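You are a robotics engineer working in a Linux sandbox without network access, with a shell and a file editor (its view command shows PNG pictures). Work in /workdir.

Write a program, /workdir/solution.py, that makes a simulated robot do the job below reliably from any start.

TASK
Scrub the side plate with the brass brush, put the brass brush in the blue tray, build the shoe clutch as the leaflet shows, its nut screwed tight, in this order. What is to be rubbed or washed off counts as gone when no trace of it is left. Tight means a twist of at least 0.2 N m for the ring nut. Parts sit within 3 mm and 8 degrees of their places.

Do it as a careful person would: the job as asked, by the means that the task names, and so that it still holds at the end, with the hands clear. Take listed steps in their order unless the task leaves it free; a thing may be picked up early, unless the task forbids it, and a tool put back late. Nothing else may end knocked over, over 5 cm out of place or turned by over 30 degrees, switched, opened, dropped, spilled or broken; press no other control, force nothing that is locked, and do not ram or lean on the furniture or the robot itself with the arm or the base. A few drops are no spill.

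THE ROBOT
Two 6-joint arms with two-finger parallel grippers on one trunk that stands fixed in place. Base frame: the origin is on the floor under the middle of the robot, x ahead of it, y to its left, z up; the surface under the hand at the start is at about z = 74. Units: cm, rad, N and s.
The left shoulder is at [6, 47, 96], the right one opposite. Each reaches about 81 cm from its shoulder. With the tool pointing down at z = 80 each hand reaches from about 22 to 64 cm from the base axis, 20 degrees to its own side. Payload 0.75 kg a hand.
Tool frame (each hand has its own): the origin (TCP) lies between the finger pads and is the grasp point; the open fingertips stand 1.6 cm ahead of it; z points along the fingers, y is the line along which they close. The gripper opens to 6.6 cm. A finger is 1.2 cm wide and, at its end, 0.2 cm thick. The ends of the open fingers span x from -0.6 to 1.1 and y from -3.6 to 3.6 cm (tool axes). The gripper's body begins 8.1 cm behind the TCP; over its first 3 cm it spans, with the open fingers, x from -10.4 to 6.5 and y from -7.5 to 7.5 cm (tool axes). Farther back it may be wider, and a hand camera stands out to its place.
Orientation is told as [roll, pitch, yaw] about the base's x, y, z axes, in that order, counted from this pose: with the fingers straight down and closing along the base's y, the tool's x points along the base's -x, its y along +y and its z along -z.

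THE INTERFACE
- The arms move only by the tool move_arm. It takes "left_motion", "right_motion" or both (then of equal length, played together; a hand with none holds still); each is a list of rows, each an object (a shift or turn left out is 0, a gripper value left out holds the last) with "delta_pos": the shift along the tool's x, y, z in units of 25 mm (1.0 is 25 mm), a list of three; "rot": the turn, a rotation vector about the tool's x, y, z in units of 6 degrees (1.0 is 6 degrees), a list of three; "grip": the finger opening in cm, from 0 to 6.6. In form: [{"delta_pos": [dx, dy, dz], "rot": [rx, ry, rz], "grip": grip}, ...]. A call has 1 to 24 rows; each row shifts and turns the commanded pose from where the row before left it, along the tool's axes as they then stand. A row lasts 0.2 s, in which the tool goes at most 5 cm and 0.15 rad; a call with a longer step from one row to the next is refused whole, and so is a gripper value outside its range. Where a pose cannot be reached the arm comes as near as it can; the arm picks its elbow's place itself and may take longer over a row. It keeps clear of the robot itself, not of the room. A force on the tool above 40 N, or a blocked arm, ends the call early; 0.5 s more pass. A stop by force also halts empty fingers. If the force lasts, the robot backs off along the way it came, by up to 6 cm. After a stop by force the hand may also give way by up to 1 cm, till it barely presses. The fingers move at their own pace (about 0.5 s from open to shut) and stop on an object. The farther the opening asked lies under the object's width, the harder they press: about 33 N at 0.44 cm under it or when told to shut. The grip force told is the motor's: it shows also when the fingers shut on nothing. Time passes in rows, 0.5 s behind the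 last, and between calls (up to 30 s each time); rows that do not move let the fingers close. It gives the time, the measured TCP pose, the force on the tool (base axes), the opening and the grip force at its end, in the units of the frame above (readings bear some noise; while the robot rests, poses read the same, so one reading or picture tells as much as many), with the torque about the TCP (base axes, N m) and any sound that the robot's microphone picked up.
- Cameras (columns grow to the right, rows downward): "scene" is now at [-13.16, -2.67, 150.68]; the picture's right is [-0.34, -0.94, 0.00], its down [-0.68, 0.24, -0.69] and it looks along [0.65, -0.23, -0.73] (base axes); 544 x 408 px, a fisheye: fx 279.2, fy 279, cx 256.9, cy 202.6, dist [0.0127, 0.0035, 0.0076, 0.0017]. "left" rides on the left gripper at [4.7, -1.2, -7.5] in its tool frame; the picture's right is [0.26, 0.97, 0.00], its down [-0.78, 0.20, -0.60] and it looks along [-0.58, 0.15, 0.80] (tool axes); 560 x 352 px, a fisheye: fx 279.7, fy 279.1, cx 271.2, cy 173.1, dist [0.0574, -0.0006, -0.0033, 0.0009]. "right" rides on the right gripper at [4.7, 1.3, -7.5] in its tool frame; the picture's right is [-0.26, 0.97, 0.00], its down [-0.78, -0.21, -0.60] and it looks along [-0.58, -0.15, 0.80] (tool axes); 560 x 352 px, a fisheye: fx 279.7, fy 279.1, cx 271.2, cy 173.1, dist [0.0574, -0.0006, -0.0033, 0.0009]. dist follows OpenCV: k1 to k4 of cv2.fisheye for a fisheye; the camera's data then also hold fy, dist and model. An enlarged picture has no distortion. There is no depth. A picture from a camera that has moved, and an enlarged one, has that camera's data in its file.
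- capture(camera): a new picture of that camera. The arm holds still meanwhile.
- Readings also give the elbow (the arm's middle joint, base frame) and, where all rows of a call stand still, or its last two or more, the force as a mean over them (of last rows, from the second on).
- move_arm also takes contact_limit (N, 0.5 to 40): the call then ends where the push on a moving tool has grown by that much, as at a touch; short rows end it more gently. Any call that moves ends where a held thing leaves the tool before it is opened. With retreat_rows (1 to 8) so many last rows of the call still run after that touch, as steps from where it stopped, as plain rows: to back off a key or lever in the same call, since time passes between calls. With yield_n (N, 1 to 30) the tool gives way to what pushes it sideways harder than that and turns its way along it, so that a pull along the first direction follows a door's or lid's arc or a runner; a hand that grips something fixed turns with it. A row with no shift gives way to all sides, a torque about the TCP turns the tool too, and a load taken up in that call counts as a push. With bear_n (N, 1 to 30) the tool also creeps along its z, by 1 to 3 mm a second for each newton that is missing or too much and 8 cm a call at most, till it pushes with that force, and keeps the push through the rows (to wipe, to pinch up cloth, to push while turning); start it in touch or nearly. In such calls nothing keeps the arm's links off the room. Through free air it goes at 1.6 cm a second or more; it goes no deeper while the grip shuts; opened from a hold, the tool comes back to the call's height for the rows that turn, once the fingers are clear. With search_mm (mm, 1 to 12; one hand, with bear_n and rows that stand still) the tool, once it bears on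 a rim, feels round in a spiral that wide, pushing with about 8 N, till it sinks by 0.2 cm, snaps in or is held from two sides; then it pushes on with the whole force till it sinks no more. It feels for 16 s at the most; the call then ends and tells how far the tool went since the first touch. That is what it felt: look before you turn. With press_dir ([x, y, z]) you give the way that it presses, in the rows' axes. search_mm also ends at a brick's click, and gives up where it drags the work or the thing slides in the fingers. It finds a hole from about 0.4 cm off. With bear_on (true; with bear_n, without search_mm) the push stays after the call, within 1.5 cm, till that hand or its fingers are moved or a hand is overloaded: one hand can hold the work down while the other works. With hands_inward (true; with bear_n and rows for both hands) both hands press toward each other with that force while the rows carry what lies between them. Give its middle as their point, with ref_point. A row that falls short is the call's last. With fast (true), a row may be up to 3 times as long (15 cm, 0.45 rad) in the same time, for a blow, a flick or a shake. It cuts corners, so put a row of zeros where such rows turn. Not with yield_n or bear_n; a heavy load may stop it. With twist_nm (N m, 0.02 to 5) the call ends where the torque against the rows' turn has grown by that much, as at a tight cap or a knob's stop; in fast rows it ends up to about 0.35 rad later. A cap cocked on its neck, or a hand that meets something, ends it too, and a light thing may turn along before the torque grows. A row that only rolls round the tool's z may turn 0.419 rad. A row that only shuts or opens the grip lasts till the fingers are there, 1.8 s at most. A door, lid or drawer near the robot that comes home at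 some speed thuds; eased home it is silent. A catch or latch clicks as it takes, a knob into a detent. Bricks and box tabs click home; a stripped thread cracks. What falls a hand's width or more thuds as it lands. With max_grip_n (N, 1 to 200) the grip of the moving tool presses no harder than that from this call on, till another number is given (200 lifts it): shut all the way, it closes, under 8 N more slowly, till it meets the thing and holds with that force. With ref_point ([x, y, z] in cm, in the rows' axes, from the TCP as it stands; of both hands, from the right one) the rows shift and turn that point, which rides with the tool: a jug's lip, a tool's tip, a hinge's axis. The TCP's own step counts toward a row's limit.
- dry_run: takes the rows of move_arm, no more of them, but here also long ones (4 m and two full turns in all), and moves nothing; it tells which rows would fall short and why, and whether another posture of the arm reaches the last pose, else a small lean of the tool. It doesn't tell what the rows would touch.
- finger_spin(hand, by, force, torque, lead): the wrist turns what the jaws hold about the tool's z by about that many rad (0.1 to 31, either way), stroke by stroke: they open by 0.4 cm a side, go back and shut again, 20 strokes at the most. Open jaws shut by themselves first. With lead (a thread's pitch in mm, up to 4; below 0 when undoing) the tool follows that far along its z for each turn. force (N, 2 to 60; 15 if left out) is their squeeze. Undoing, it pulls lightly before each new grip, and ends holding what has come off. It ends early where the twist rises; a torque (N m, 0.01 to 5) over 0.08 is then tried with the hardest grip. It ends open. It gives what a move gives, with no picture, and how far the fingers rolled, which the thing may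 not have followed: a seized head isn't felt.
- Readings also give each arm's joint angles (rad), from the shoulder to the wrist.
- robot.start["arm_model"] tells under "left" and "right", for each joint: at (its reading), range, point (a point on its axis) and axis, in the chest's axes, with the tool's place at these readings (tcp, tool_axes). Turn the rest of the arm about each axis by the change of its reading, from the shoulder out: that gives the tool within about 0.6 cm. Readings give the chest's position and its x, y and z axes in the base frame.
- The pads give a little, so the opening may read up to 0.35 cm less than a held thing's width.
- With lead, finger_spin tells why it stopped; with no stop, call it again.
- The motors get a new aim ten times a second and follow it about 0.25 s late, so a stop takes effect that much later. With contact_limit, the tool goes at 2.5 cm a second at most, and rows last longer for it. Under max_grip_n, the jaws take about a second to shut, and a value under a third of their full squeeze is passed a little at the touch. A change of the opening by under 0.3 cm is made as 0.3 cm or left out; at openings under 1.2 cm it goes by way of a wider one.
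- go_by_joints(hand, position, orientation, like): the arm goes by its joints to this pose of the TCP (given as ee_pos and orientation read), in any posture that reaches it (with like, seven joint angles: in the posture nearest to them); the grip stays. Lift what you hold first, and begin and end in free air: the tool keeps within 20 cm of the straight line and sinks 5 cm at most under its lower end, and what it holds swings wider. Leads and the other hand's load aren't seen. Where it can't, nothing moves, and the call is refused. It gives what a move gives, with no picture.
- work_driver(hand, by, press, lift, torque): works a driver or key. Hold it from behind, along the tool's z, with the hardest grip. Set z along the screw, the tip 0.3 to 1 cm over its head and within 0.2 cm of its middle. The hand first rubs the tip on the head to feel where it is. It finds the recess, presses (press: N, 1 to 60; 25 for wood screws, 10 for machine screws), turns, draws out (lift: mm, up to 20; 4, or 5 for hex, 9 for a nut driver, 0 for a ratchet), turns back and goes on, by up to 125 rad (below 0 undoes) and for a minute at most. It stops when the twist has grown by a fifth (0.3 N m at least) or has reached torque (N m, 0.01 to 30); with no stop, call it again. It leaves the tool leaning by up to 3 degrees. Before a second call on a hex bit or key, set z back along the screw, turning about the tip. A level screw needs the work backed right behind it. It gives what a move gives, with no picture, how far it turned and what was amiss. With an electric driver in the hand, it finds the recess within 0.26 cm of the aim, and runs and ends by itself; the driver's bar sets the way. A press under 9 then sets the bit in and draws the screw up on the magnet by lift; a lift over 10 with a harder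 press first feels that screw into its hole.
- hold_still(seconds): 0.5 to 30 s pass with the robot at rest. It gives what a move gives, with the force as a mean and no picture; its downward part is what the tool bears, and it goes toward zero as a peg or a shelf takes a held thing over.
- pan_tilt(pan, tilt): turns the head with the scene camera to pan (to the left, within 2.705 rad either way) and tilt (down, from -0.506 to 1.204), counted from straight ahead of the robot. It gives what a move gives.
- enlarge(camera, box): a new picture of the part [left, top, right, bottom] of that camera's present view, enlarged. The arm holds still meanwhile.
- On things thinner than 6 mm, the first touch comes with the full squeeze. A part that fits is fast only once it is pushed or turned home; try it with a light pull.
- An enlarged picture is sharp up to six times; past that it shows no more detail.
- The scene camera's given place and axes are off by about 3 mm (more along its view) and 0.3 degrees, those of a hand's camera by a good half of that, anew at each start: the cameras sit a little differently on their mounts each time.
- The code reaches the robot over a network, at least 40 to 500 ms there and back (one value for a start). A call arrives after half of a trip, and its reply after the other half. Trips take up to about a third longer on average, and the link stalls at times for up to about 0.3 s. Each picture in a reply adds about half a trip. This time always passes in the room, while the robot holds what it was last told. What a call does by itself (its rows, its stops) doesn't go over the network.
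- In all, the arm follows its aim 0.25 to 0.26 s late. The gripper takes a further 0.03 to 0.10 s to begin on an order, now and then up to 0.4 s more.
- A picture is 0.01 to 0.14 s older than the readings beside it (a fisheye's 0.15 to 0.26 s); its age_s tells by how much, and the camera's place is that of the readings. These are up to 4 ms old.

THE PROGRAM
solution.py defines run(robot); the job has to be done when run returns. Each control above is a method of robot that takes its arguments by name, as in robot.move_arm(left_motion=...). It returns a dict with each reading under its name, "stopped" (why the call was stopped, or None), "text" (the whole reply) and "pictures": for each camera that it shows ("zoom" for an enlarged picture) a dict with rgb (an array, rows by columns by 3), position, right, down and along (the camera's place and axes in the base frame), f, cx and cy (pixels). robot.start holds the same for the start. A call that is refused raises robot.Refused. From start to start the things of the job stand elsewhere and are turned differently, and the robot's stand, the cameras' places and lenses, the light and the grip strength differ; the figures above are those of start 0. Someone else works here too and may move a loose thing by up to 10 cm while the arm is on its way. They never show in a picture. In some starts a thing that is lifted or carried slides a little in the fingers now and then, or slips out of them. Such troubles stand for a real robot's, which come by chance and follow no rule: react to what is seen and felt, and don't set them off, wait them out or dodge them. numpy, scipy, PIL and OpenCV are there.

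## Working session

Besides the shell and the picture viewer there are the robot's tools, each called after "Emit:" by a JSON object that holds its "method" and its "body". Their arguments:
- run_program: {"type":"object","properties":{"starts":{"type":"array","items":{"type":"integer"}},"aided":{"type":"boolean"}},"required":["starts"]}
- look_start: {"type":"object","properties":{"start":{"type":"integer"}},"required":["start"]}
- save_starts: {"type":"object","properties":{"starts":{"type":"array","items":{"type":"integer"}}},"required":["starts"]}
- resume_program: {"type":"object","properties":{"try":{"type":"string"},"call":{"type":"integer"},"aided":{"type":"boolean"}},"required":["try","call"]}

Start 0 reads:
t: 0.0
left_ee_pos: [35.07, 22.72, 103.97]
left_orientation: [0.009, 0.011, -0.003]
left_contact_force: [0.2, 0.6, -0.1]
left_torque: [-0.03, -0.02, 0.03]
left_grip_width: 6.6
left_grip_force: 0.1
left_joint angles: [0.696, 0.075, 0.0, 1.546, 0.0, 1.534, 0.691]
left_elbow: [12.29, 41.7, 125.49]
right_ee_pos: [34.17, -8.66, 101.97]
right_orientation: [-0.014, 0.01, 0.004]
right_contact_force: [0.2, -0.5, -0.5]
right_torque: [-0.01, -0.01, 0.02]
right_grip_width: 6.6
right_grip_force: 0.0
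right_joint angles: [0.937, 0.431, 0.0, 1.1, 0.0, 1.628, 0.932]
right_elbow: [16.59, -32.49, 120.79]
chest position: [0.01, -0.02, 96.02]
chest axes: [[1.0, -0.0004, 0.0], [0.0004, 1.0, 0.0], [0.0, 0.0, 1.0]]
head pan, tilt: [-0.342, 0.813]
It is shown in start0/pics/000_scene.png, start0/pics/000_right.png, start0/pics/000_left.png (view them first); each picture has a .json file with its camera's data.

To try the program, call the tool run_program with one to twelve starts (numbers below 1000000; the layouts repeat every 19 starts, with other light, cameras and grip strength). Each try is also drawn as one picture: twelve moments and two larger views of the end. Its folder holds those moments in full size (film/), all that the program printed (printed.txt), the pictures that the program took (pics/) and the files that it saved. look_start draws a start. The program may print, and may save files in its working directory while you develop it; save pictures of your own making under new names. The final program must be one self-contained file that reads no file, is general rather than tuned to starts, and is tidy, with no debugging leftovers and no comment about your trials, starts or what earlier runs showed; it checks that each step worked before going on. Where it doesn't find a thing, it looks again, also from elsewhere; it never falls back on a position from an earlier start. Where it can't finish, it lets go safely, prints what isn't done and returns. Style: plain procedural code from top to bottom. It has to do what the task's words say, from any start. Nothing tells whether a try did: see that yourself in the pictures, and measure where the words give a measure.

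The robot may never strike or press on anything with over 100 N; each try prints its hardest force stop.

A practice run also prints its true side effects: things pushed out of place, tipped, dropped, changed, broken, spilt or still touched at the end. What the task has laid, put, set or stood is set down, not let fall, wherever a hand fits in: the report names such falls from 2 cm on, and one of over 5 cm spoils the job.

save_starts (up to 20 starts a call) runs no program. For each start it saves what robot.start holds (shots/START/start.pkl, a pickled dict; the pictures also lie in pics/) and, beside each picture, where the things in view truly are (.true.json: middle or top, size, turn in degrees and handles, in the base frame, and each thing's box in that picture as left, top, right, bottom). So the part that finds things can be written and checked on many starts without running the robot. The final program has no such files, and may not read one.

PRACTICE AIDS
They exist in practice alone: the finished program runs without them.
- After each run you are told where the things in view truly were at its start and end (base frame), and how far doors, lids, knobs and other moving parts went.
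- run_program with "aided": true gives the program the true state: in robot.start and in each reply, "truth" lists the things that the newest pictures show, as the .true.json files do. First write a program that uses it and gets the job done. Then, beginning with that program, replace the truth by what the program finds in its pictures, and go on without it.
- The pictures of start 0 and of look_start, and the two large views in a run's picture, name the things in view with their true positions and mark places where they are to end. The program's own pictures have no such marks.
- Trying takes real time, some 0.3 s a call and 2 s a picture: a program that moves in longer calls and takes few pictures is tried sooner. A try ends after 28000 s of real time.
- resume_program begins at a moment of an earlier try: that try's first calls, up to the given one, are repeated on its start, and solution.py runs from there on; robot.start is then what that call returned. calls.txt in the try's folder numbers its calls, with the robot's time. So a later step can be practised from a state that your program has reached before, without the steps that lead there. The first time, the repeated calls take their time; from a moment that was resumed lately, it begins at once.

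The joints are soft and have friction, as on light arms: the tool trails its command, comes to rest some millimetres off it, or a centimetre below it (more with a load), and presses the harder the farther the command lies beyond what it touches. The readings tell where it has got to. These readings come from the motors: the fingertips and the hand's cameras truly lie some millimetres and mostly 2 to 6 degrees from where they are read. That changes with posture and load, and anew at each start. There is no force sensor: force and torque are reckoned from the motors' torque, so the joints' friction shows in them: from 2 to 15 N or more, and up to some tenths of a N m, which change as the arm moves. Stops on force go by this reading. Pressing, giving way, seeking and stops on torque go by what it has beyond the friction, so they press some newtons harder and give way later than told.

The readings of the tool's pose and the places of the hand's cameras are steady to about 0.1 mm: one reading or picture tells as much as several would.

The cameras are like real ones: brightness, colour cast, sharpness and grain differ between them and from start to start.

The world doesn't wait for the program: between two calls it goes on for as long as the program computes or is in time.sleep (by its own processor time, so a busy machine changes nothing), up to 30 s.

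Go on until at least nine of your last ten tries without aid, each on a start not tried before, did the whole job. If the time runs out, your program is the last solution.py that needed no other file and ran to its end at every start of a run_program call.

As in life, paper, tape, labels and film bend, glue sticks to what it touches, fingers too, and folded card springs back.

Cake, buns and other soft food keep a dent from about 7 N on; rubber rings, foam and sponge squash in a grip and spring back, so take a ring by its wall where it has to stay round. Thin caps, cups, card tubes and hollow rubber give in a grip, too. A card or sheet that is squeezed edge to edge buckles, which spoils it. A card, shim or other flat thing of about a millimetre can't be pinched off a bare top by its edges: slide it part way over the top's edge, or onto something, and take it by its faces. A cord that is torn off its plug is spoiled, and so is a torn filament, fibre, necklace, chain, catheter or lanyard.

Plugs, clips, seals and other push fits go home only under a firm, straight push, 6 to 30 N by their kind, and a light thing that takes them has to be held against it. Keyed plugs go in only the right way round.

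```bash
cd /workdir; ls -laR . | head -50; cat start0/pics/*.json; nproc; free -g; python3 -V; pip list 2>/dev/null
```

```text
.:
total 16
drwxr-xr-x  4 agent agent 4096 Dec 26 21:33 .
drwxr-xr-x 22 root  root  4096 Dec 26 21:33 ..
drwxr-xr-x  2 agent agent 4096 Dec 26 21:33 pics
drwxr-xr-x  3 agent agent 4096 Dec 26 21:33 start0

./pics:
total 8
drwxr-xr-x 2 agent agent 4096 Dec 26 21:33 .
drwxr-xr-x 4 agent agent 4096 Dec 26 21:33 ..

./start0:
total 12
drwxr-xr-x 3 agent agent 4096 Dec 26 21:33 .
drwxr-xr-x 4 agent agent 4096 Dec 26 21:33 ..
drwxr-xr-x 2 agent agent 4096 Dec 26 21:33 pics

./start0/pics:
total 944
drwxr-xr-x 2 agent agent   4096 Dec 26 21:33 .
drwxr-xr-x 3 agent agent   4096 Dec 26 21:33 ..
-rw-r--r-- 1 agent agent    271 Jan  1  1970 000_left.json
-rw-r--r-- 1 agent agent 313033 Jan  1  1970 000_left.png
-rw-r--r-- 1 agent agent    273 Jan  1  1970 000_right.json
-rw-r--r-- 1 agent agent 293860 Jan  1  1970 000_right.png
-rw-r--r-- 1 agent agent    273 Jan  1  1970 000_scene.json
-rw-r--r-- 1 agent agent 334748 Jan  1  1970 000_scene.png
{"position": [30.4, 21.44, 111.54], "right": [-0.2547, 0.967, 0.0125], "down": [0.7821, 0.1984, 0.5908], "along": [0.5688, 0.1603, -0.8068], "f": 279.7, "cx": 271.2, "cy": 173.1, "fy": 279.1, "dist": [0.0574, -0.0006, -0.0033, 0.0009], "model": "fisheye", "age_s": 0.225}{"position": [29.46, -7.39, 109.51], "right": [0.2502, 0.9681, -0.0151], "down": [0.7823, -0.1929, 0.5924], "along": [0.5706, -0.16, -0.8055], "f": 279.7, "cx": 271.2, "cy": 173.1, "fy": 279.1, "dist": [0.0574, -0.0006, -0.0033, 0.0009], "model": "fisheye", "age_s": 0.194}{"position": [-13.16, -2.67, 150.68], "right": [-0.3352, -0.9421, 0.0], "down": [-0.6843, 0.2434, -0.6874], "along": [0.6476, -0.2304, -0.7263], "f": 279.2, "cx": 256.9, "cy": 202.6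, "fy": 279.0, "dist": [0.0127, 0.0035, 0.0076, 0.0017], "model": "fisheye", "age_s": 0.203}2
               total        used        free      shared  buff/cache   available
Mem:               3           0           3           0           0           3
Swap:              0           0           0
Python 3.13.15
```

View /workdir/start0/pics/000_scene.png

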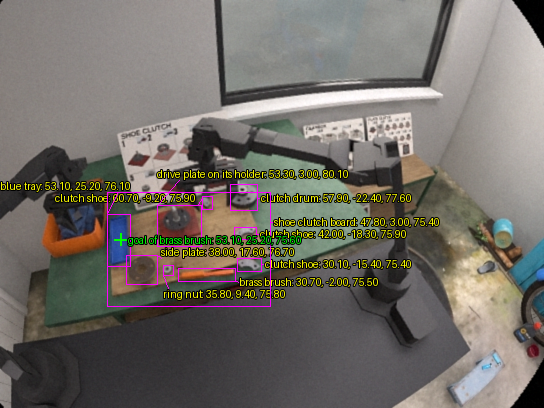

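View /workdir/start0/pics/000_right.png

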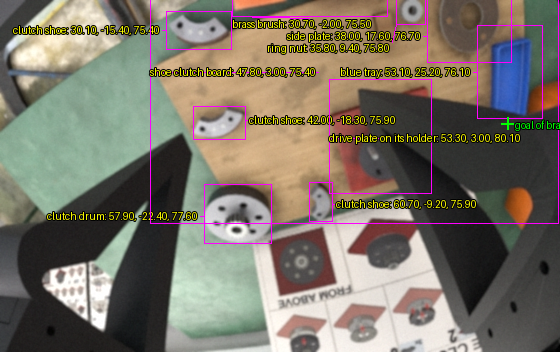

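View /workdir/start0/pics/000_left.png

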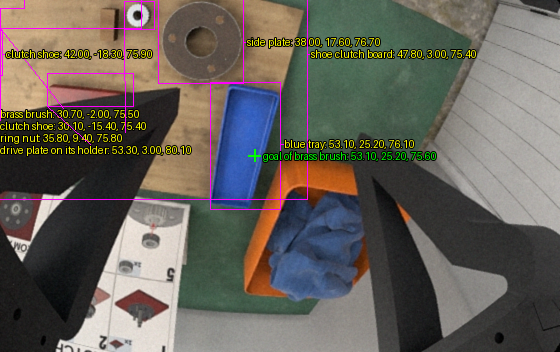

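Emit:
{"method": "save_starts", "body": {"starts": [0,1,2,3,4,5,6,7,8,9,10,11,12,13,14,15,16,17,18]}}

```text
shots/0: start.pkl, pics/000_scene.true.json, pics/000_right.true.json, pics/000_left.true.json
shots/1: start.pkl, pics/000_scene.true.json, pics/000_right.true.json, pics/000_left.true.json
shots/2: start.pkl, pics/000_scene.true.json, pics/000_right.true.json, pics/000_left.true.json
shots/3: start.pkl, pics/000_scene.true.json, pics/000_right.true.json, pics/000_left.true.json
shots/4: start.pkl, pics/000_scene.true.json, pics/000_right.true.json, pics/000_left.true.json
shots/5: start.pkl, pics/000_scene.true.json, pics/000_right.true.json, pics/000_left.true.json
shots/6: start.pkl, pics/000_scene.true.json, pics/000_right.true.json, pics/000_left.true.json
shots/7: start.pkl, pics/000_scene.true.json, pics/000_right.true.json, pics/000_left.true.json
shots/8: start.pkl, pics/000_scene.true.json, pics/000_right.true.json, pics/000_left.true.json
shots/9: start.pkl, pics/000_scene.true.json, pics/000_right.true.json, pics/000_left.true.json
shots/10: start.pkl, pics/000_scene.true.json, pics/000_right.true.json, pics/000_left.true.json
shots/11: start.pkl, pics/000_scene.true.json, pics/000_right.true.json, pics/000_left.true.json
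shots/12: start.pkl, pics/000_scene.true.json, pics/000_right.true.json, pics/000_left.true.json
shots/13: start.pkl, pics/000_scene.true.json, pics/000_right.true.json, pics/000_left.true.json
shots/14: start.pkl, pics/000_scene.true.json, pics/000_right.true.json, pics/000_left.true.json
shots/15: start.pkl, pics/000_scene.true.json, pics/000_right.true.json, pics/000_left.true.json
shots/16: start.pkl, pics/000_scene.true.json, pics/000_right.true.json, pics/000_left.true.json
shots/17: start.pkl, pics/000_scene.true.json, pics/000_right.true.json, pics/000_left.true.json
shots/18: start.pkl, pics/000_scene.true.json, pics/000_right.true.json, pics/000_left.true.json
```

```bash
cd /workdir; ls shots/0 shots/0/pics; cat shots/0/pics/000_scene.true.json; echo; python3 -c "
import pickle
s=pickle.load(open('shots/0/start.pkl','rb'))
for k,v in s.items():
    if k=='pictures':
        for c,p in v.items(): print(c,{a:(b if a!='rgb' else b.shape) for a,b in p.items()})
    else: print(k,':',v)
"
```

```text
shots/0:
pics
start.pkl

shots/0/pics:
000_left.json
000_left.png
000_left.true.json
000_right.json
000_right.png
000_right.true.json
000_scene.json
000_scene.png
000_scene.true.json
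{"time_s": 0.0, "things": [{"name": "brass brush", "centre": [30.7, -2.0, 75.5], "size": [17.0, 1.6, 3.2], "yaw": -101.0, "tilt": 1, "foot_top_z": [73.8, 77.3], "box": [178, 268, 235, 281]}, {"name": "side plate", "centre": [38.0, 17.6, 76.7], "size": [9.6, 9.5, 0.2], "yaw": -90.0, "tilt": 0, "foot_top_z": [76.6, 76.8], "box": [126, 255, 157, 284]}, {"name": "tin", "top": [53.1, 25.2, 75.6], "size": [6.2, 19.9], "yaw": -90.0}, {"name": "clutch shoe", "centre": [60.7, -9.2, 75.9], "size": [4.9, 6.1, 1.5], "yaw": 40.0, "tilt": 0, "foot_top_z": [75.2, 76.7], "box": [202, 196, 212, 209]}, {"name": "clutch shoe", "centre": [42.0, -18.3, 75.9], "size": [4.9, 6.1, 1.5], "yaw": -38.0, "tilt": 0, "foot_top_z": [75.2, 76.7], "box": [234, 227, 256, 239]}, {"name": "clutch shoe", "centre": [30.1, -15.4, 75.4], "size": [4.9, 6.1, 1.5], "yaw": -69.0, "tilt": 18, "foot_top_z": [73.6, 77.3], "box": [237, 258, 261, 271]}, {"name": "clutch drum", "centre": [57.9, -22.4, 77.6], "size": [10.8, 10.8, 4.8], "yaw": 81.0, "tilt": 0, "foot_top_z": [75.2, 80.0], "box": [230, 184, 257, 210]}, {"name": "ring nut", "centre": [35.8, 9.4, 75.8], "size": [2.8, 2.8, 1.2], "yaw": -102.0, "tilt": 0, "foot_top_z": [75.2, 76.4], "box": [163, 265, 173, 275]}, {"name": "shoe clutch board", "centre": [47.8, 3.0, 75.4], "size": [52.0, 32.0, 2.8], "yaw": -90.0, "tilt": 0, "foot_top_z": [74.0, 76.8], "box": [107, 192, 270, 306]}, {"name": "blue tray", "centre": [53.1, 25.2, 76.1], "size": [6.8, 20.5, 1.8], "yaw": -90.0, "tilt": 0, "foot_top_z": [75.2, 77.0], "box": [107, 214, 130, 266]}, {"name": "drive plate on its holder", "centre": [53.3, 3.0, 80.1], "size": [14.0, 14.0, 9.8], "yaw": -90.0, "tilt": 0, "foot_top_z": [75.2, 85.0], "box": [157, 205, 201, 246]}]}
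stopped : None
text : t: 0.0
left_ee_pos: [35.07, 22.72, 103.97]
left_orientation: [0.009, 0.011, -0.003]
left_contact_force: [0.2, 0.6, -0.1]
left_torque: [-0.03, -0.02, 0.03]
left_grip_width: 6.6
left_grip_force: 0.1
left_joint angles: [0.696, 0.075, 0.0, 1.546, 0.0, 1.534, 0.691]
left_elbow: [12.29, 41.7, 125.49]
right_ee_pos: [34.17, -8.66, 101.97]
right_orientation: [-0.014, 0.01, 0.004]
right_contact_force: [0.2, -0.5, -0.5]
right_torque: [-0.01, -0.01, 0.02]
right_grip_width: 6.6
right_grip_force: 0.0
right_joint angles: [0.937, 0.431, 0.0, 1.1, 0.0, 1.628, 0.932]
right_elbow: [16.59, -32.49, 120.79]
chest position: [0.01, -0.02, 96.02]
chest axes: [[1.0, -0.0004, 0.0], [0.0004, 1.0, 0.0], [0.0, 0.0, 1.0]]
head pan, tilt: [-0.342, 0.813]
t : 0.0
left_ee_pos : [35.07, 22.72, 103.97]
left_orientation : [0.009, 0.011, -0.003]
left_contact_force : [0.2, 0.6, -0.1]
left_torque : [-0.03, -0.02, 0.03]
left_grip_width : 6.6
left_grip_force : 0.1
left_joint angles : [0.696, 0.075, 0.0, 1.546, 0.0, 1.534, 0.691]
left_elbow : [12.29, 41.7, 125.49]
right_ee_pos : [34.17, -8.66, 101.97]
right_orientation : [-0.014, 0.01, 0.004]
right_contact_force : [0.2, -0.5, -0.5]
right_torque : [-0.01, -0.01, 0.02]
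right_grip_width : 6.6
right_grip_force : 0.0
right_joint angles : [0.937, 0.431, 0.0, 1.1, 0.0, 1.628, 0.932]
right_elbow : [16.59, -32.49, 120.79]
chest position : [0.01, -0.02, 96.02]
chest axes : [[1.0, -0.0004, 0.0], [0.0004, 1.0, 0.0], [0.0, 0.0, 1.0]]
head pan, tilt : [-0.342, 0.813]
scene {'position': array([-13.16,  -2.67, 150.68]), 'right': array([-0.3352, -0.9421,  0.    ]), 'down': array([-0.6843,  0.2434, -0.6874]), 'along': array([ 0.6476, -0.2304, -0.7263]), 'f': 279.2, 'cx': 256.9, 'cy': 202.6, 'fy': 279.0, 'dist': array([0.0127, 0.0035, 0.0076, 0.0017]), 'model': 'fisheye', 'age_s': 0.203, 'rgb': (408, 544, 3)}
right {'position': array([ 29.46,  -7.39, 109.51]), 'right': array([ 0.2502,  0.9681, -0.0151]), 'down': array([ 0.7823, -0.1929,  0.5924]), 'along': array([ 0.5706, -0.16  , -0.8055]), 'f': 279.7, 'cx': 271.2, 'cy': 173.1, 'fy': 279.1, 'dist': array([ 0.0574, -0.0006, -0.0033,  0.0009]), 'model': 'fisheye', 'age_s': 0.194, 'rgb': (352, 560, 3)}
left {'position': array([ 30.4 ,  21.44, 111.54]), 'right': array([-0.2547,  0.967 ,  0.0125]), 'down': array([0.7821, 0.1984, 0.5908]), 'along': array([ 0.5688,  0.1603, -0.8068]), 'f': 279.7, 'cx': 271.2, 'cy': 173.1, 'fy': 279.1, 'dist': array([ 0.0574, -0.0006, -0.0033,  0.0009]), 'model': 'fisheye', 'age_s': 0.225, 'rgb': (352, 560, 3)}
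arm_model : {'left': {'at': [0.69569, 0.07505, 0.0, 1.54706, 0.00052, 1.53484, 0.69167], 'range': [[-3.05433, 3.05433], [-1.81514, 1.22173], [0.0, 0.0], [0.03491, 3.10669], [-3.05433, 3.05433], [-1.8326, 2.19911], [-3.05433, 3.05433]], 'point': [[6.0, 47.0, -4.81], [6.0, 47.0, 0.0], [6.0, 47.0, 0.0], [12.28, 41.75, 29.47], [27.62, 28.95, 28.44], [35.28, 22.55, 27.93], [35.15, 22.65, 17.46]], 'axis': [[0.0, 0.0, -1.0], [0.6409, 0.7676, 0.0], [0.0, 0.0, 0.0], [0.6409, 0.7676, 0.0], [-0.7666, 0.6401, 0.0513], [0.6409, 0.7676, -0.0005], [0.0121, -0.0094, 0.9999]], 'slides': [False, False, False, False, False, False, False], 'tcp': [35.05, 22.74, 7.96], 'tool_axes': [[-0.9999, 0.0032, 0.0113], [0.0033, 1.0, 0.0093], [-0.0113, 0.0094, -0.9999]]}, 'right': {'at': [0.93742, 0.43162, 0.0, 1.09973, 0.00052, 1.62822, 0.9327], 'range': [[-3.05433, 3.05433], [-1.81514, 1.22173], [0.0, 0.0], [0.03491, 3.10669], [-3.05433, 3.05433], [-1.8326, 2.19911], [-3.05433, 3.05433]], 'point': [[6.0, -47.0, -4.8], [6.0, -47.0, 0.0], [6.0, -47.0, 0.0], [16.63, -32.53, 24.76], [28.46, -16.42, 25.55], [34.37, -8.36, 25.94], [34.26, -8.51, 15.47]], 'axis': [[0.0, 0.0, 1.0], [-0.806, 0.5919, 0.0], [0.0, 0.0, 0.0], [-0.806, 0.5919, 0.0], [0.5915, 0.8054, 0.0395], [-0.806, 0.5919, 0.0004], [-0.0109, -0.0141, -0.9998]], 'slides': [False, False, False, False, False, False, False], 'tcp': [34.16, -8.65, 5.97], 'tool_axes': [[-0.9999, -0.0039, 0.0102], [-0.004, 0.9999, -0.0141], [-0.0101, -0.0141, -0.9998]]}}
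```

```bash
cd /workdir; mkdir -p v; python3 -c "
import pickle, numpy as np
from PIL import Image, ImageDraw
for g in range(4):
  ims=[]
  W=Image.new('RGB',(544*3,408*2))
  for j in range(6):
    i=g*6+j
    if i>18: break
    s=pickle.load(open(f'shots/{i}/start.pkl','rb'))
    im=Image.fromarray(s['pictures']['scene']['rgb'])
    ImageDraw.Draw(im).text((5,5),str(i),fill=(255,255,0))
    W.paste(im,((j%3)*544,(j//3)*408))
  W.save(f'v/scenes{g}.png')
"
```

```text
(no output)
```

View /workdir/v/scenes0.png

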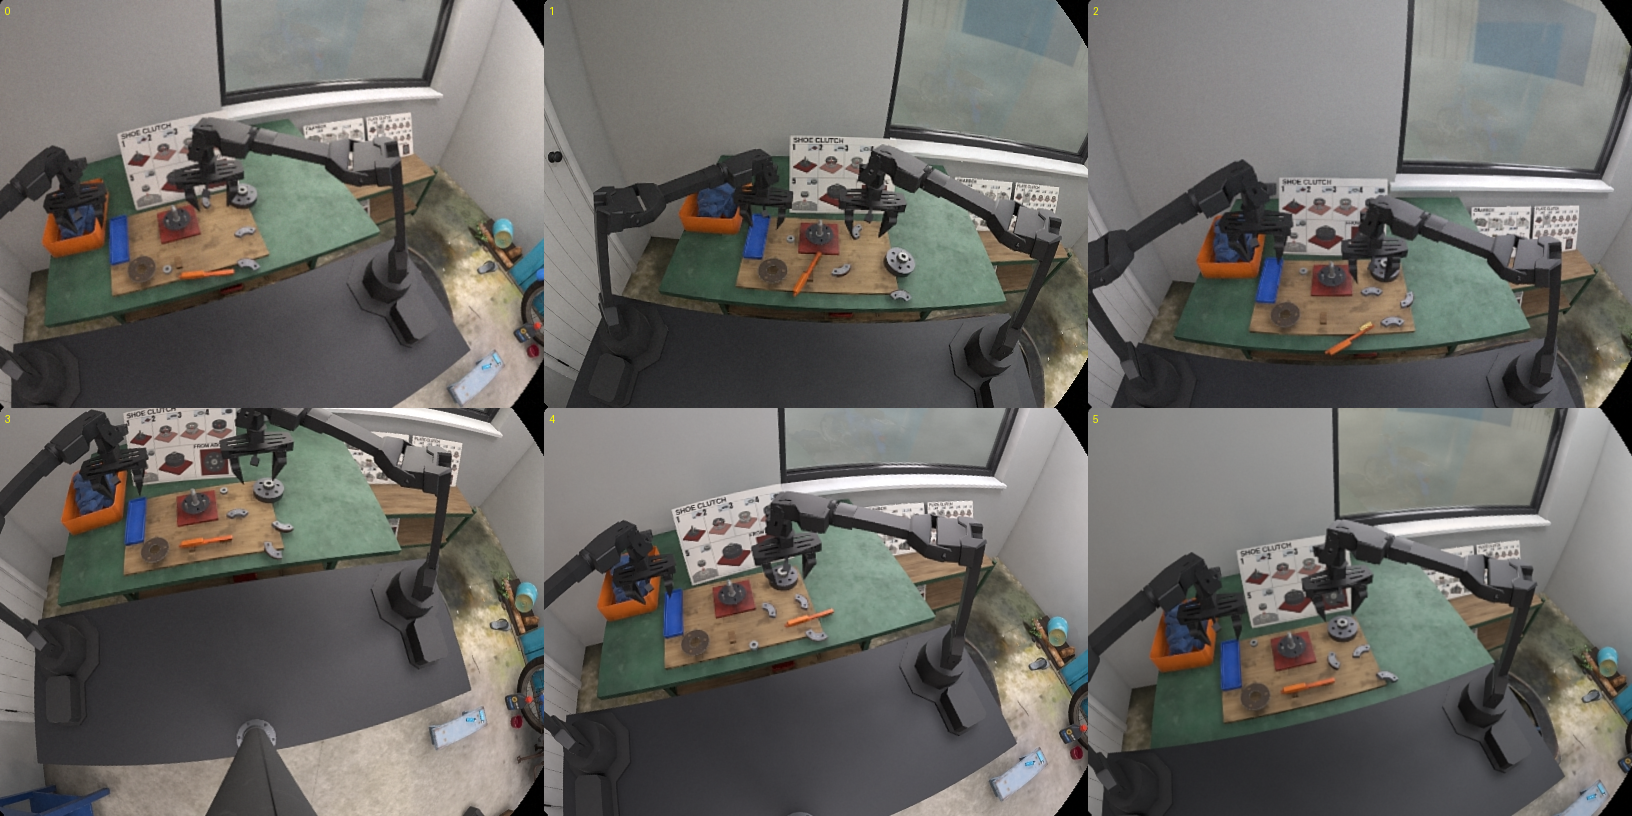

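View /workdir/v/scenes1.png

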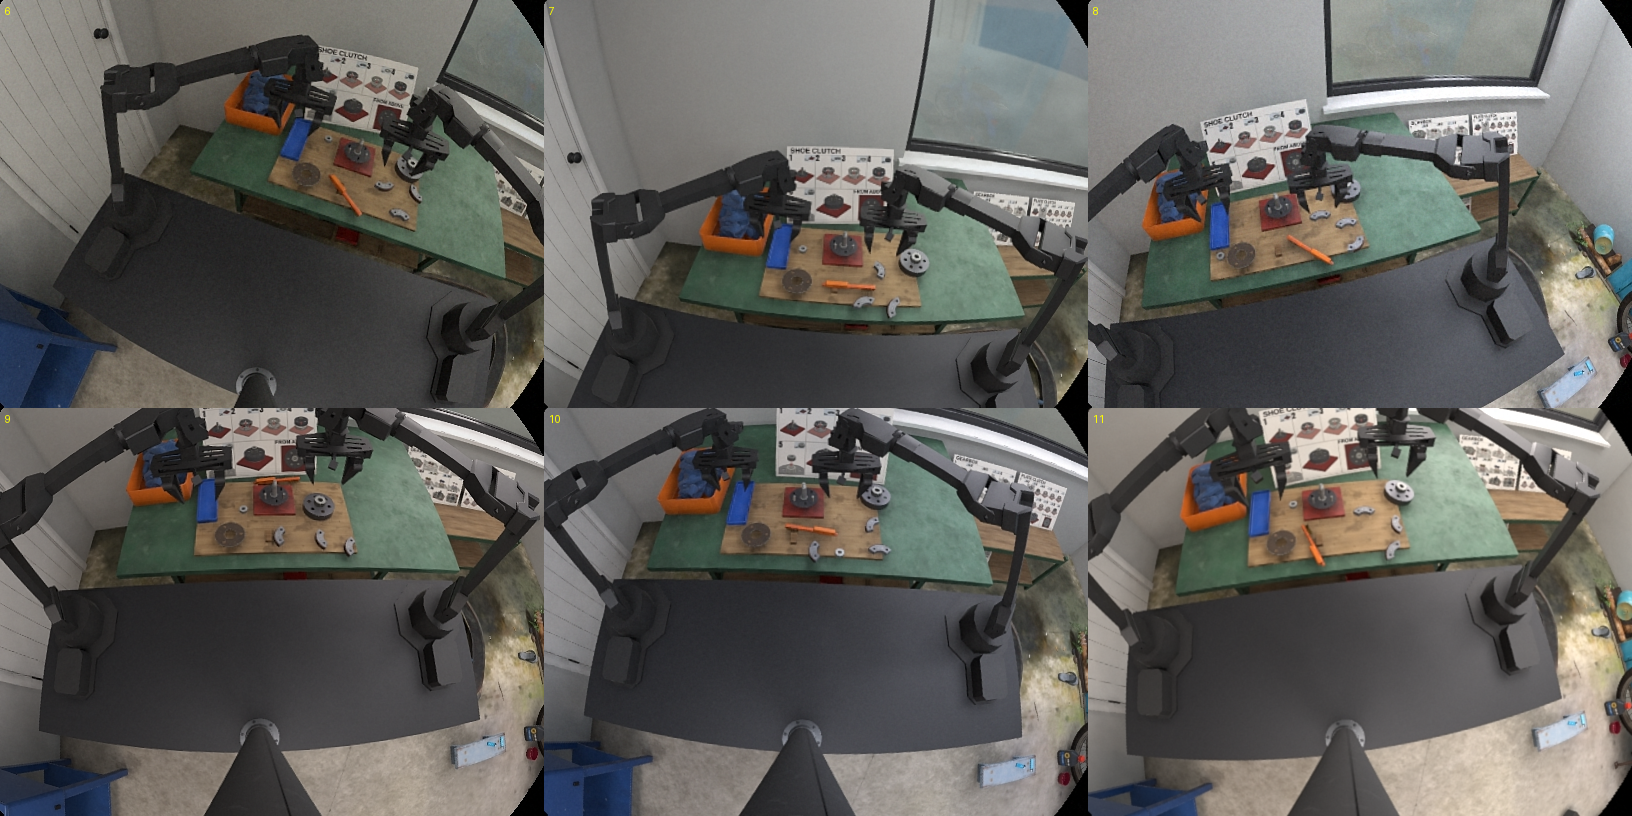

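View /workdir/v/scenes2.png

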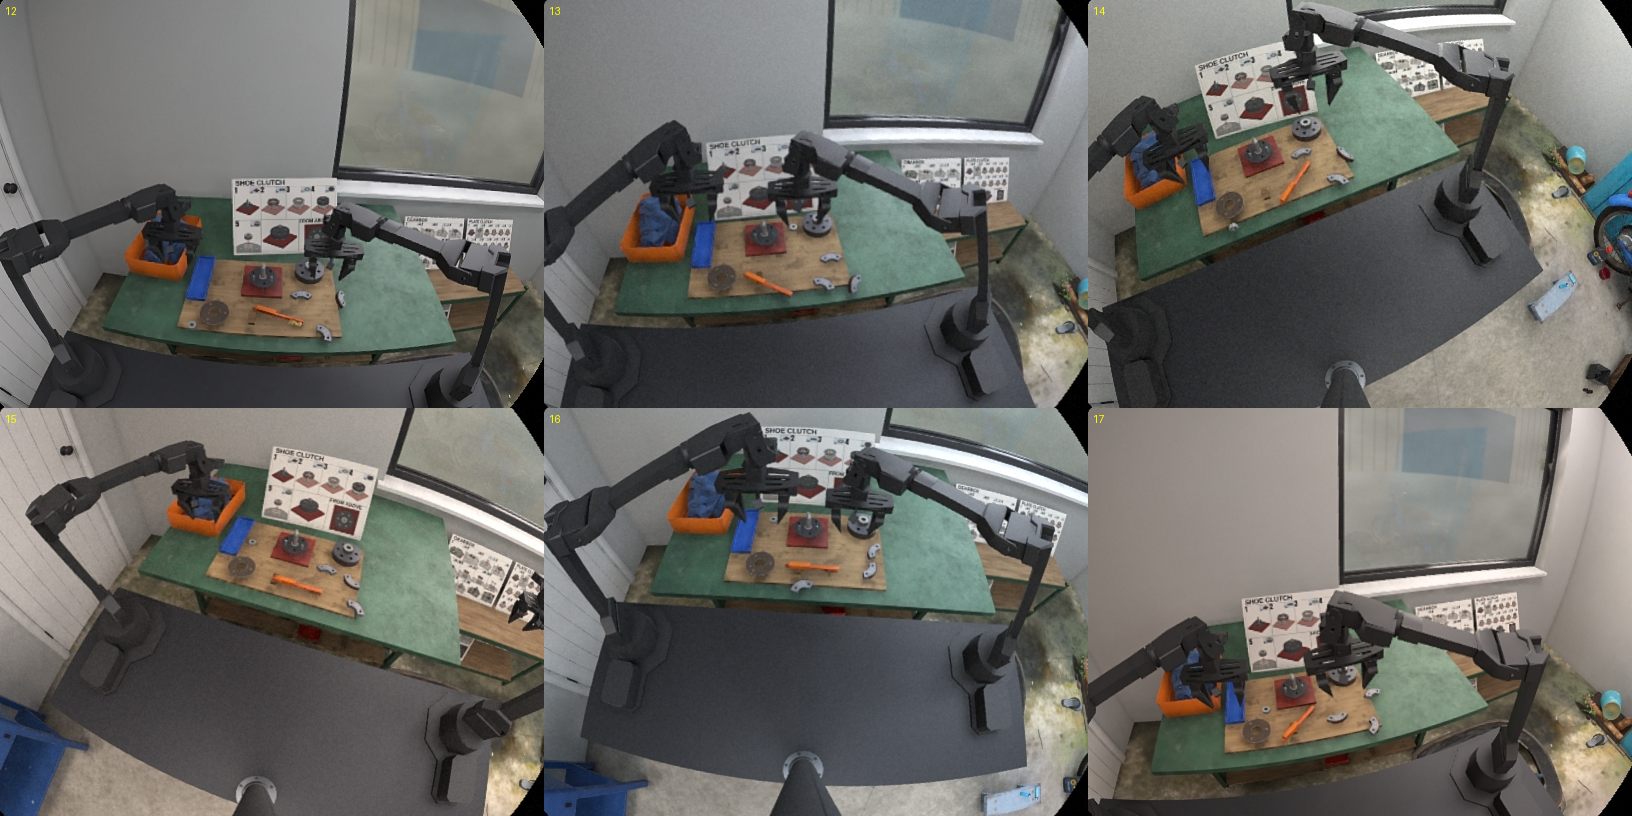

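```bash
cd /workdir; python3 -c "
import json,pickle
for i in range(19):
    s=pickle.load(open(f'shots/{i}/start.pkl','rb'))
    print('---',i, s['left_ee_pos'], s['right_ee_pos'], s['head pan, tilt'], s['pictures']['scene']['position'], s['chest position'])
    seen=set()
    for c in ['scene','left','right']:
      for t in json.load(open(f'shots/{i}/pics/000_{c}.true.json'))['things']:
        k=(t['name'],tuple(t.get('centre',t.get('top'))))
        if k in seen: continue
        seen.add(k)
        if t['name']=='tin': continue
        print('  ',t['name'][:14].ljust(14),t.get('centre'),t['size'],t['yaw'],t.get('tilt'),t.get('foot_top_z'))
"
```

```text
--- 0 [35.07, 22.72, 103.97] [34.17, -8.66, 101.97] [-0.342, 0.813] [-13.16  -2.67 150.68] [0.01, -0.02, 96.02]
   brass brush    [30.7, -2.0, 75.5] [17.0, 1.6, 3.2] -101.0 1 [73.8, 77.3]
   side plate     [38.0, 17.6, 76.7] [9.6, 9.5, 0.2] -90.0 0 [76.6, 76.8]
   clutch shoe    [60.7, -9.2, 75.9] [4.9, 6.1, 1.5] 40.0 0 [75.2, 76.7]
   clutch shoe    [42.0, -18.3, 75.9] [4.9, 6.1, 1.5] -38.0 0 [75.2, 76.7]
   clutch shoe    [30.1, -15.4, 75.4] [4.9, 6.1, 1.5] -69.0 18 [73.6, 77.3]
   clutch drum    [57.9, -22.4, 77.6] [10.8, 10.8, 4.8] 81.0 0 [75.2, 80.0]
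   ring nut       [35.8, 9.4, 75.8] [2.8, 2.8, 1.2] -102.0 0 [75.2, 76.4]
   shoe clutch bo [47.8, 3.0, 75.4] [52.0, 32.0, 2.8] -90.0 0 [74.0, 76.8]
   blue tray      [53.1, 25.2, 76.1] [6.8, 20.5, 1.8] -90.0 0 [75.2, 77.0]
   drive plate on [53.3, 3.0, 80.1] [14.0, 14.0, 9.8] -90.0 0 [75.2, 85.0]
--- 1 [39.47, 13.24, 96.93] [33.2, -11.88, 102.17] [0.061, 0.728] [-12.33   0.52 151.37] [0.02, 0.0, 96.0]
   brass brush    [37.3, 1.4, 76.9] [17.0, 1.6, 3.2] -26.0 23 [73.5, 80.2]
   side plate     [38.0, 12.6, 76.7] [9.6, 9.5, 0.2] -90.0 0 [76.6, 76.8]
   clutch shoe    [57.2, -15.9, 75.9] [4.9, 6.1, 1.5] 37.0 0 [75.2, 76.7]
   clutch shoe    [39.7, -9.6, 75.9] [4.9, 6.1, 1.5] 172.0 0 [75.2, 76.7]
   clutch shoe    [30.6, -28.3, 75.5] [4.9, 6.1, 1.5] -50.0 26 [73.1, 77.8]
   clutch drum    [43.3, -29.9, 77.3] [10.8, 10.8, 4.8] 163.0 10 [73.8, 80.8]
   ring nut       [52.3, 8.1, 75.8] [2.8, 2.8, 1.2] 89.0 0 [75.2, 76.4]
   blue tray      [53.1, 20.2, 76.1] [6.8, 20.5, 1.8] -90.0 0 [75.2, 77.0]
   shoe clutch bo [47.8, -2.0, 75.4] [52.0, 32.0, 2.8] -90.0 0 [74.0, 76.8]
   drive plate on [53.3, -2.0, 80.1] [14.0, 14.0, 9.8] -90.0 0 [75.2, 85.0]
   orange washing [69.2, 39.4, 78.2] [23.0, 30.0, 8.5] -90.0 0 [74.0, 82.5]
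--- 2 [31.13, 16.77, 109.78] [34.38, -7.57, 99.5] [-0.014, 0.59] [-1.1830e+01 -1.2000e-01  1.5257e+02] [0.01, -0.01, 96.0]
   brass brush    [29.9, -2.7, 75.5] [17.0, 1.6, 3.2] -60.0 101 [73.5, 77.5]
   side plate     [38.0, 17.6, 76.7] [9.6, 9.5, 0.2] -90.0 0 [76.6, 76.8]
   clutch shoe    [47.5, -10.6, 75.9] [4.9, 6.1, 1.5] -38.0 0 [75.2, 76.7]
   clutch shoe    [43.3, -22.2, 75.9] [4.9, 6.1, 1.5] -164.0 0 [75.2, 76.7]
   clutch shoe    [35.0, -16.0, 75.9] [4.9, 6.1, 1.5] -38.0 0 [75.2, 76.7]
   clutch drum    [57.5, -16.2, 77.6] [10.8, 10.8, 4.8] -90.0 0 [75.2, 80.0]
   ring nut       [57.4, 13.5, 75.8] [2.8, 2.8, 1.2] -22.0 0 [75.2, 76.4]
   shoe clutch bo [47.8, 3.0, 75.4] [52.0, 32.0, 2.8] -90.0 0 [74.0, 76.8]
   drive plate on [53.3, 3.0, 80.1] [14.0, 14.0, 9.8] -90.0 0 [75.2, 85.0]
   blue tray      [53.1, 25.2, 76.1] [6.8, 20.5, 1.8] -90.0 0 [75.2, 77.0]
--- 3 [35.77, 21.51, 104.96] [33.99, -9.28, 103.87] [-0.168, 1.201] [-15.19  -0.92 148.02] [0.0, 0.01, 96.0]
   brass brush    [37.3, 6.0, 76.8] [17.0, 1.6, 3.2] -90.0 0 [75.2, 78.4]
   side plate     [38.0, 22.6, 76.7] [9.6, 9.5, 0.2] -90.0 0 [76.6, 76.8]
   clutch shoe    [47.6, -5.6, 75.9] [4.9, 6.1, 1.5] -38.0 0 [75.2, 76.7]
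   clutch shoe    [39.7, -19.2, 75.7] [4.9, 6.1, 1.5] 131.0 15 [74.0, 77.4]
   clutch shoe    [31.0, -14.1, 75.7] [4.9, 6.1, 1.5] 91.0 22 [73.9, 77.5]
   clutch drum    [56.6, -17.8, 77.6] [10.8, 10.8, 4.8] 160.0 0 [75.2, 80.0]
   ring nut       [59.7, -2.2, 75.8] [2.8, 2.8, 1.2] -174.0 0 [75.2, 76.4]
   blue tray      [53.1, 30.2, 76.1] [6.8, 20.5, 1.8] -90.0 0 [75.2, 77.0]
   shoe clutch bo [47.8, 8.0, 75.4] [52.0, 32.0, 2.8] -90.0 0 [74.0, 76.8]
   drive plate on [53.3, 8.0, 80.1] [14.0, 14.0, 9.8] -90.0 0 [75.2, 85.0]
--- 4 [36.3, 20.64, 101.91] [32.76, -12.96, 101.79] [-0.283, 0.909] [-13.5   -2.1  149.93] [0.01, 0.01, 96.01]
   brass brush    [37.9, -20.2, 75.5] [17.0, 1.6, 3.2] -85.0 1 [73.8, 77.3]
   side plate     [38.0, 17.6, 76.7] [9.6, 9.5, 0.2] -90.0 0 [76.6, 76.8]
   clutch shoe    [44.6, -8.3, 75.9] [4.9, 6.1, 1.5] -104.0 0 [75.2, 76.7]
   clutch shoe    [44.9, -19.7, 75.9] [4.9, 6.1, 1.5] -112.0 0 [75.2, 76.7]
   clutch shoe    [31.0, -20.2, 75.6] [4.9, 6.1, 1.5] 115.0 30 [73.0, 78.2]
   clutch drum    [57.5, -16.2, 77.6] [10.8, 10.8, 4.8] -90.0 0 [75.2, 80.0]
   ring nut       [32.5, -0.7, 75.8] [2.8, 2.8, 1.2] 97.0 0 [75.2, 76.4]
   blue tray      [53.1, 25.2, 76.1] [6.8, 20.5, 1.8] -90.0 0 [75.2, 77.0]
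   shoe clutch bo [47.8, 3.0, 75.4] [52.0, 32.0, 2.8] -90.0 0 [74.0, 76.8]
   drive plate on [53.3, 3.0, 80.1] [14.0, 14.0, 9.8] -90.0 0 [75.2, 85.0]
--- 5 [32.71, 13.42, 104.99] [32.16, -14.57, 106.15] [-0.297, 0.764] [-12.83  -2.4  151.07] [-0.01, 0.01, 95.99]
   brass brush    [32.3, -4.0, 76.8] [17.0, 1.6, 3.2] -90.0 0 [75.2, 78.4]
   side plate     [33.0, 12.6, 76.7] [9.6, 9.5, 0.2] -90.0 0 [76.6, 76.8]
   clutch shoe    [40.2, -14.4, 75.9] [4.9, 6.1, 1.5] 57.0 0 [75.2, 76.7]
   clutch shoe    [41.2, -24.4, 75.9] [4.9, 6.1, 1.5] -17.0 0 [75.2, 76.7]
   clutch shoe    [29.0, -29.0, 75.7] [4.9, 6.1, 1.5] -60.0 17 [73.9, 77.4]
   clutch drum    [52.5, -21.2, 77.6] [10.8, 10.8, 4.8] -90.0 0 [75.2, 80.0]
   ring nut       [55.4, 11.2, 75.8] [2.8, 2.8, 1.2] -91.0 0 [75.2, 76.4]
   blue tray      [48.1, 20.2, 76.1] [6.8, 20.5, 1.8] -90.0 0 [75.2, 77.0]
   shoe clutch bo [42.8, -2.0, 75.4] [52.0, 32.0, 2.8] -90.0 0 [74.0, 76.8]
   drive plate on [48.3, -2.0, 80.1] [14.0, 14.0, 9.8] -90.0 0 [75.2, 85.0]
--- 6 [33.15, 12.03, 105.11] [32.22, -14.36, 104.69] [0.377, 1.025] [-14.36   2.51 149.11] [0.02, -0.0, 96.0]
   brass brush    [39.8, -6.2, 76.8] [17.0, 1.6, 3.2] -131.0 0 [75.2, 78.4]
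   side plate     [43.0, 7.6, 76.7] [9.6, 9.5, 0.2] -90.0 0 [76.6, 76.8]
   clutch shoe    [49.4, -19.2, 75.9] [4.9, 6.1, 1.5] 164.0 0 [75.2, 76.7]
   clutch shoe    [51.0, -31.4, 75.9] [4.9, 6.1, 1.5] 90.0 0 [75.2, 76.7]
   clutch shoe    [40.1, -26.0, 75.9] [4.9, 6.1, 1.5] -38.0 0 [75.2, 76.7]
   clutch drum    [61.0, -27.9, 77.6] [10.8, 10.8, 4.8] -178.0 0 [75.2, 80.0]
   ring nut       [62.7, 4.3, 75.8] [2.8, 2.8, 1.2] -176.0 0 [75.2, 76.4]
   shoe clutch bo [52.8, -7.0, 75.4] [52.0, 32.0, 2.8] -90.0 0 [74.0, 76.8]
   blue tray      [58.1, 15.2, 76.1] [6.8, 20.5, 1.8] -90.0 0 [75.2, 77.0]
   drive plate on [58.3, -7.0, 80.1] [14.0, 14.0, 9.8] -90.0 0 [75.2, 85.0]
--- 7 [33.45, 11.22, 102.22] [32.33, -14.16, 101.7] [0.11, 0.693] [-12.23   0.94 151.67] [0.01, -0.02, 95.99]
   brass brush    [37.3, -9.0, 76.8] [17.0, 1.6, 3.2] -90.0 0 [75.2, 78.4]
   side plate     [38.0, 7.6, 76.7] [9.6, 9.5, 0.2] -90.0 0 [76.6, 76.8]
   clutch shoe    [45.0, -19.7, 75.9] [4.9, 6.1, 1.5] -114.0 0 [75.2, 76.7]
   clutch shoe    [32.1, -13.7, 75.9] [4.9, 6.1, 1.5] -14.0 0 [75.2, 76.7]
   clutch shoe    [30.8, -23.2, 75.7] [4.9, 6.1, 1.5] 33.0 16 [74.0, 77.4]
   clutch drum    [48.6, -32.5, 77.6] [10.8, 10.8, 4.8] 87.0 0 [75.2, 80.0]
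   ring nut       [52.2, 7.2, 75.8] [2.8, 2.8, 1.2] -73.0 0 [75.2, 76.4]
   shoe clutch bo [47.8, -7.0, 75.4] [52.0, 32.0, 2.8] -90.0 0 [74.0, 76.8]
   blue tray      [53.1, 15.2, 76.1] [6.8, 20.5, 1.8] -90.0 0 [75.2, 77.0]
   drive plate on [53.3, -7.0, 80.1] [14.0, 14.0, 9.8] -90.0 0 [75.2, 85.0]
   orange washing [63.3, 32.6, 78.2] [23.0, 30.0, 8.5] -91.0 0 [74.0, 82.5]Traceback (most recent call last):
  File "<string>", line 13, in <module>
    print('  ',t['name'][:14].ljust(14),t.get('centre'),t['size'],t['yaw'],t.get('tilt'),t.get('foot_top_z'))
                                                        ~^^^^^^^^
KeyError: 'size'
```

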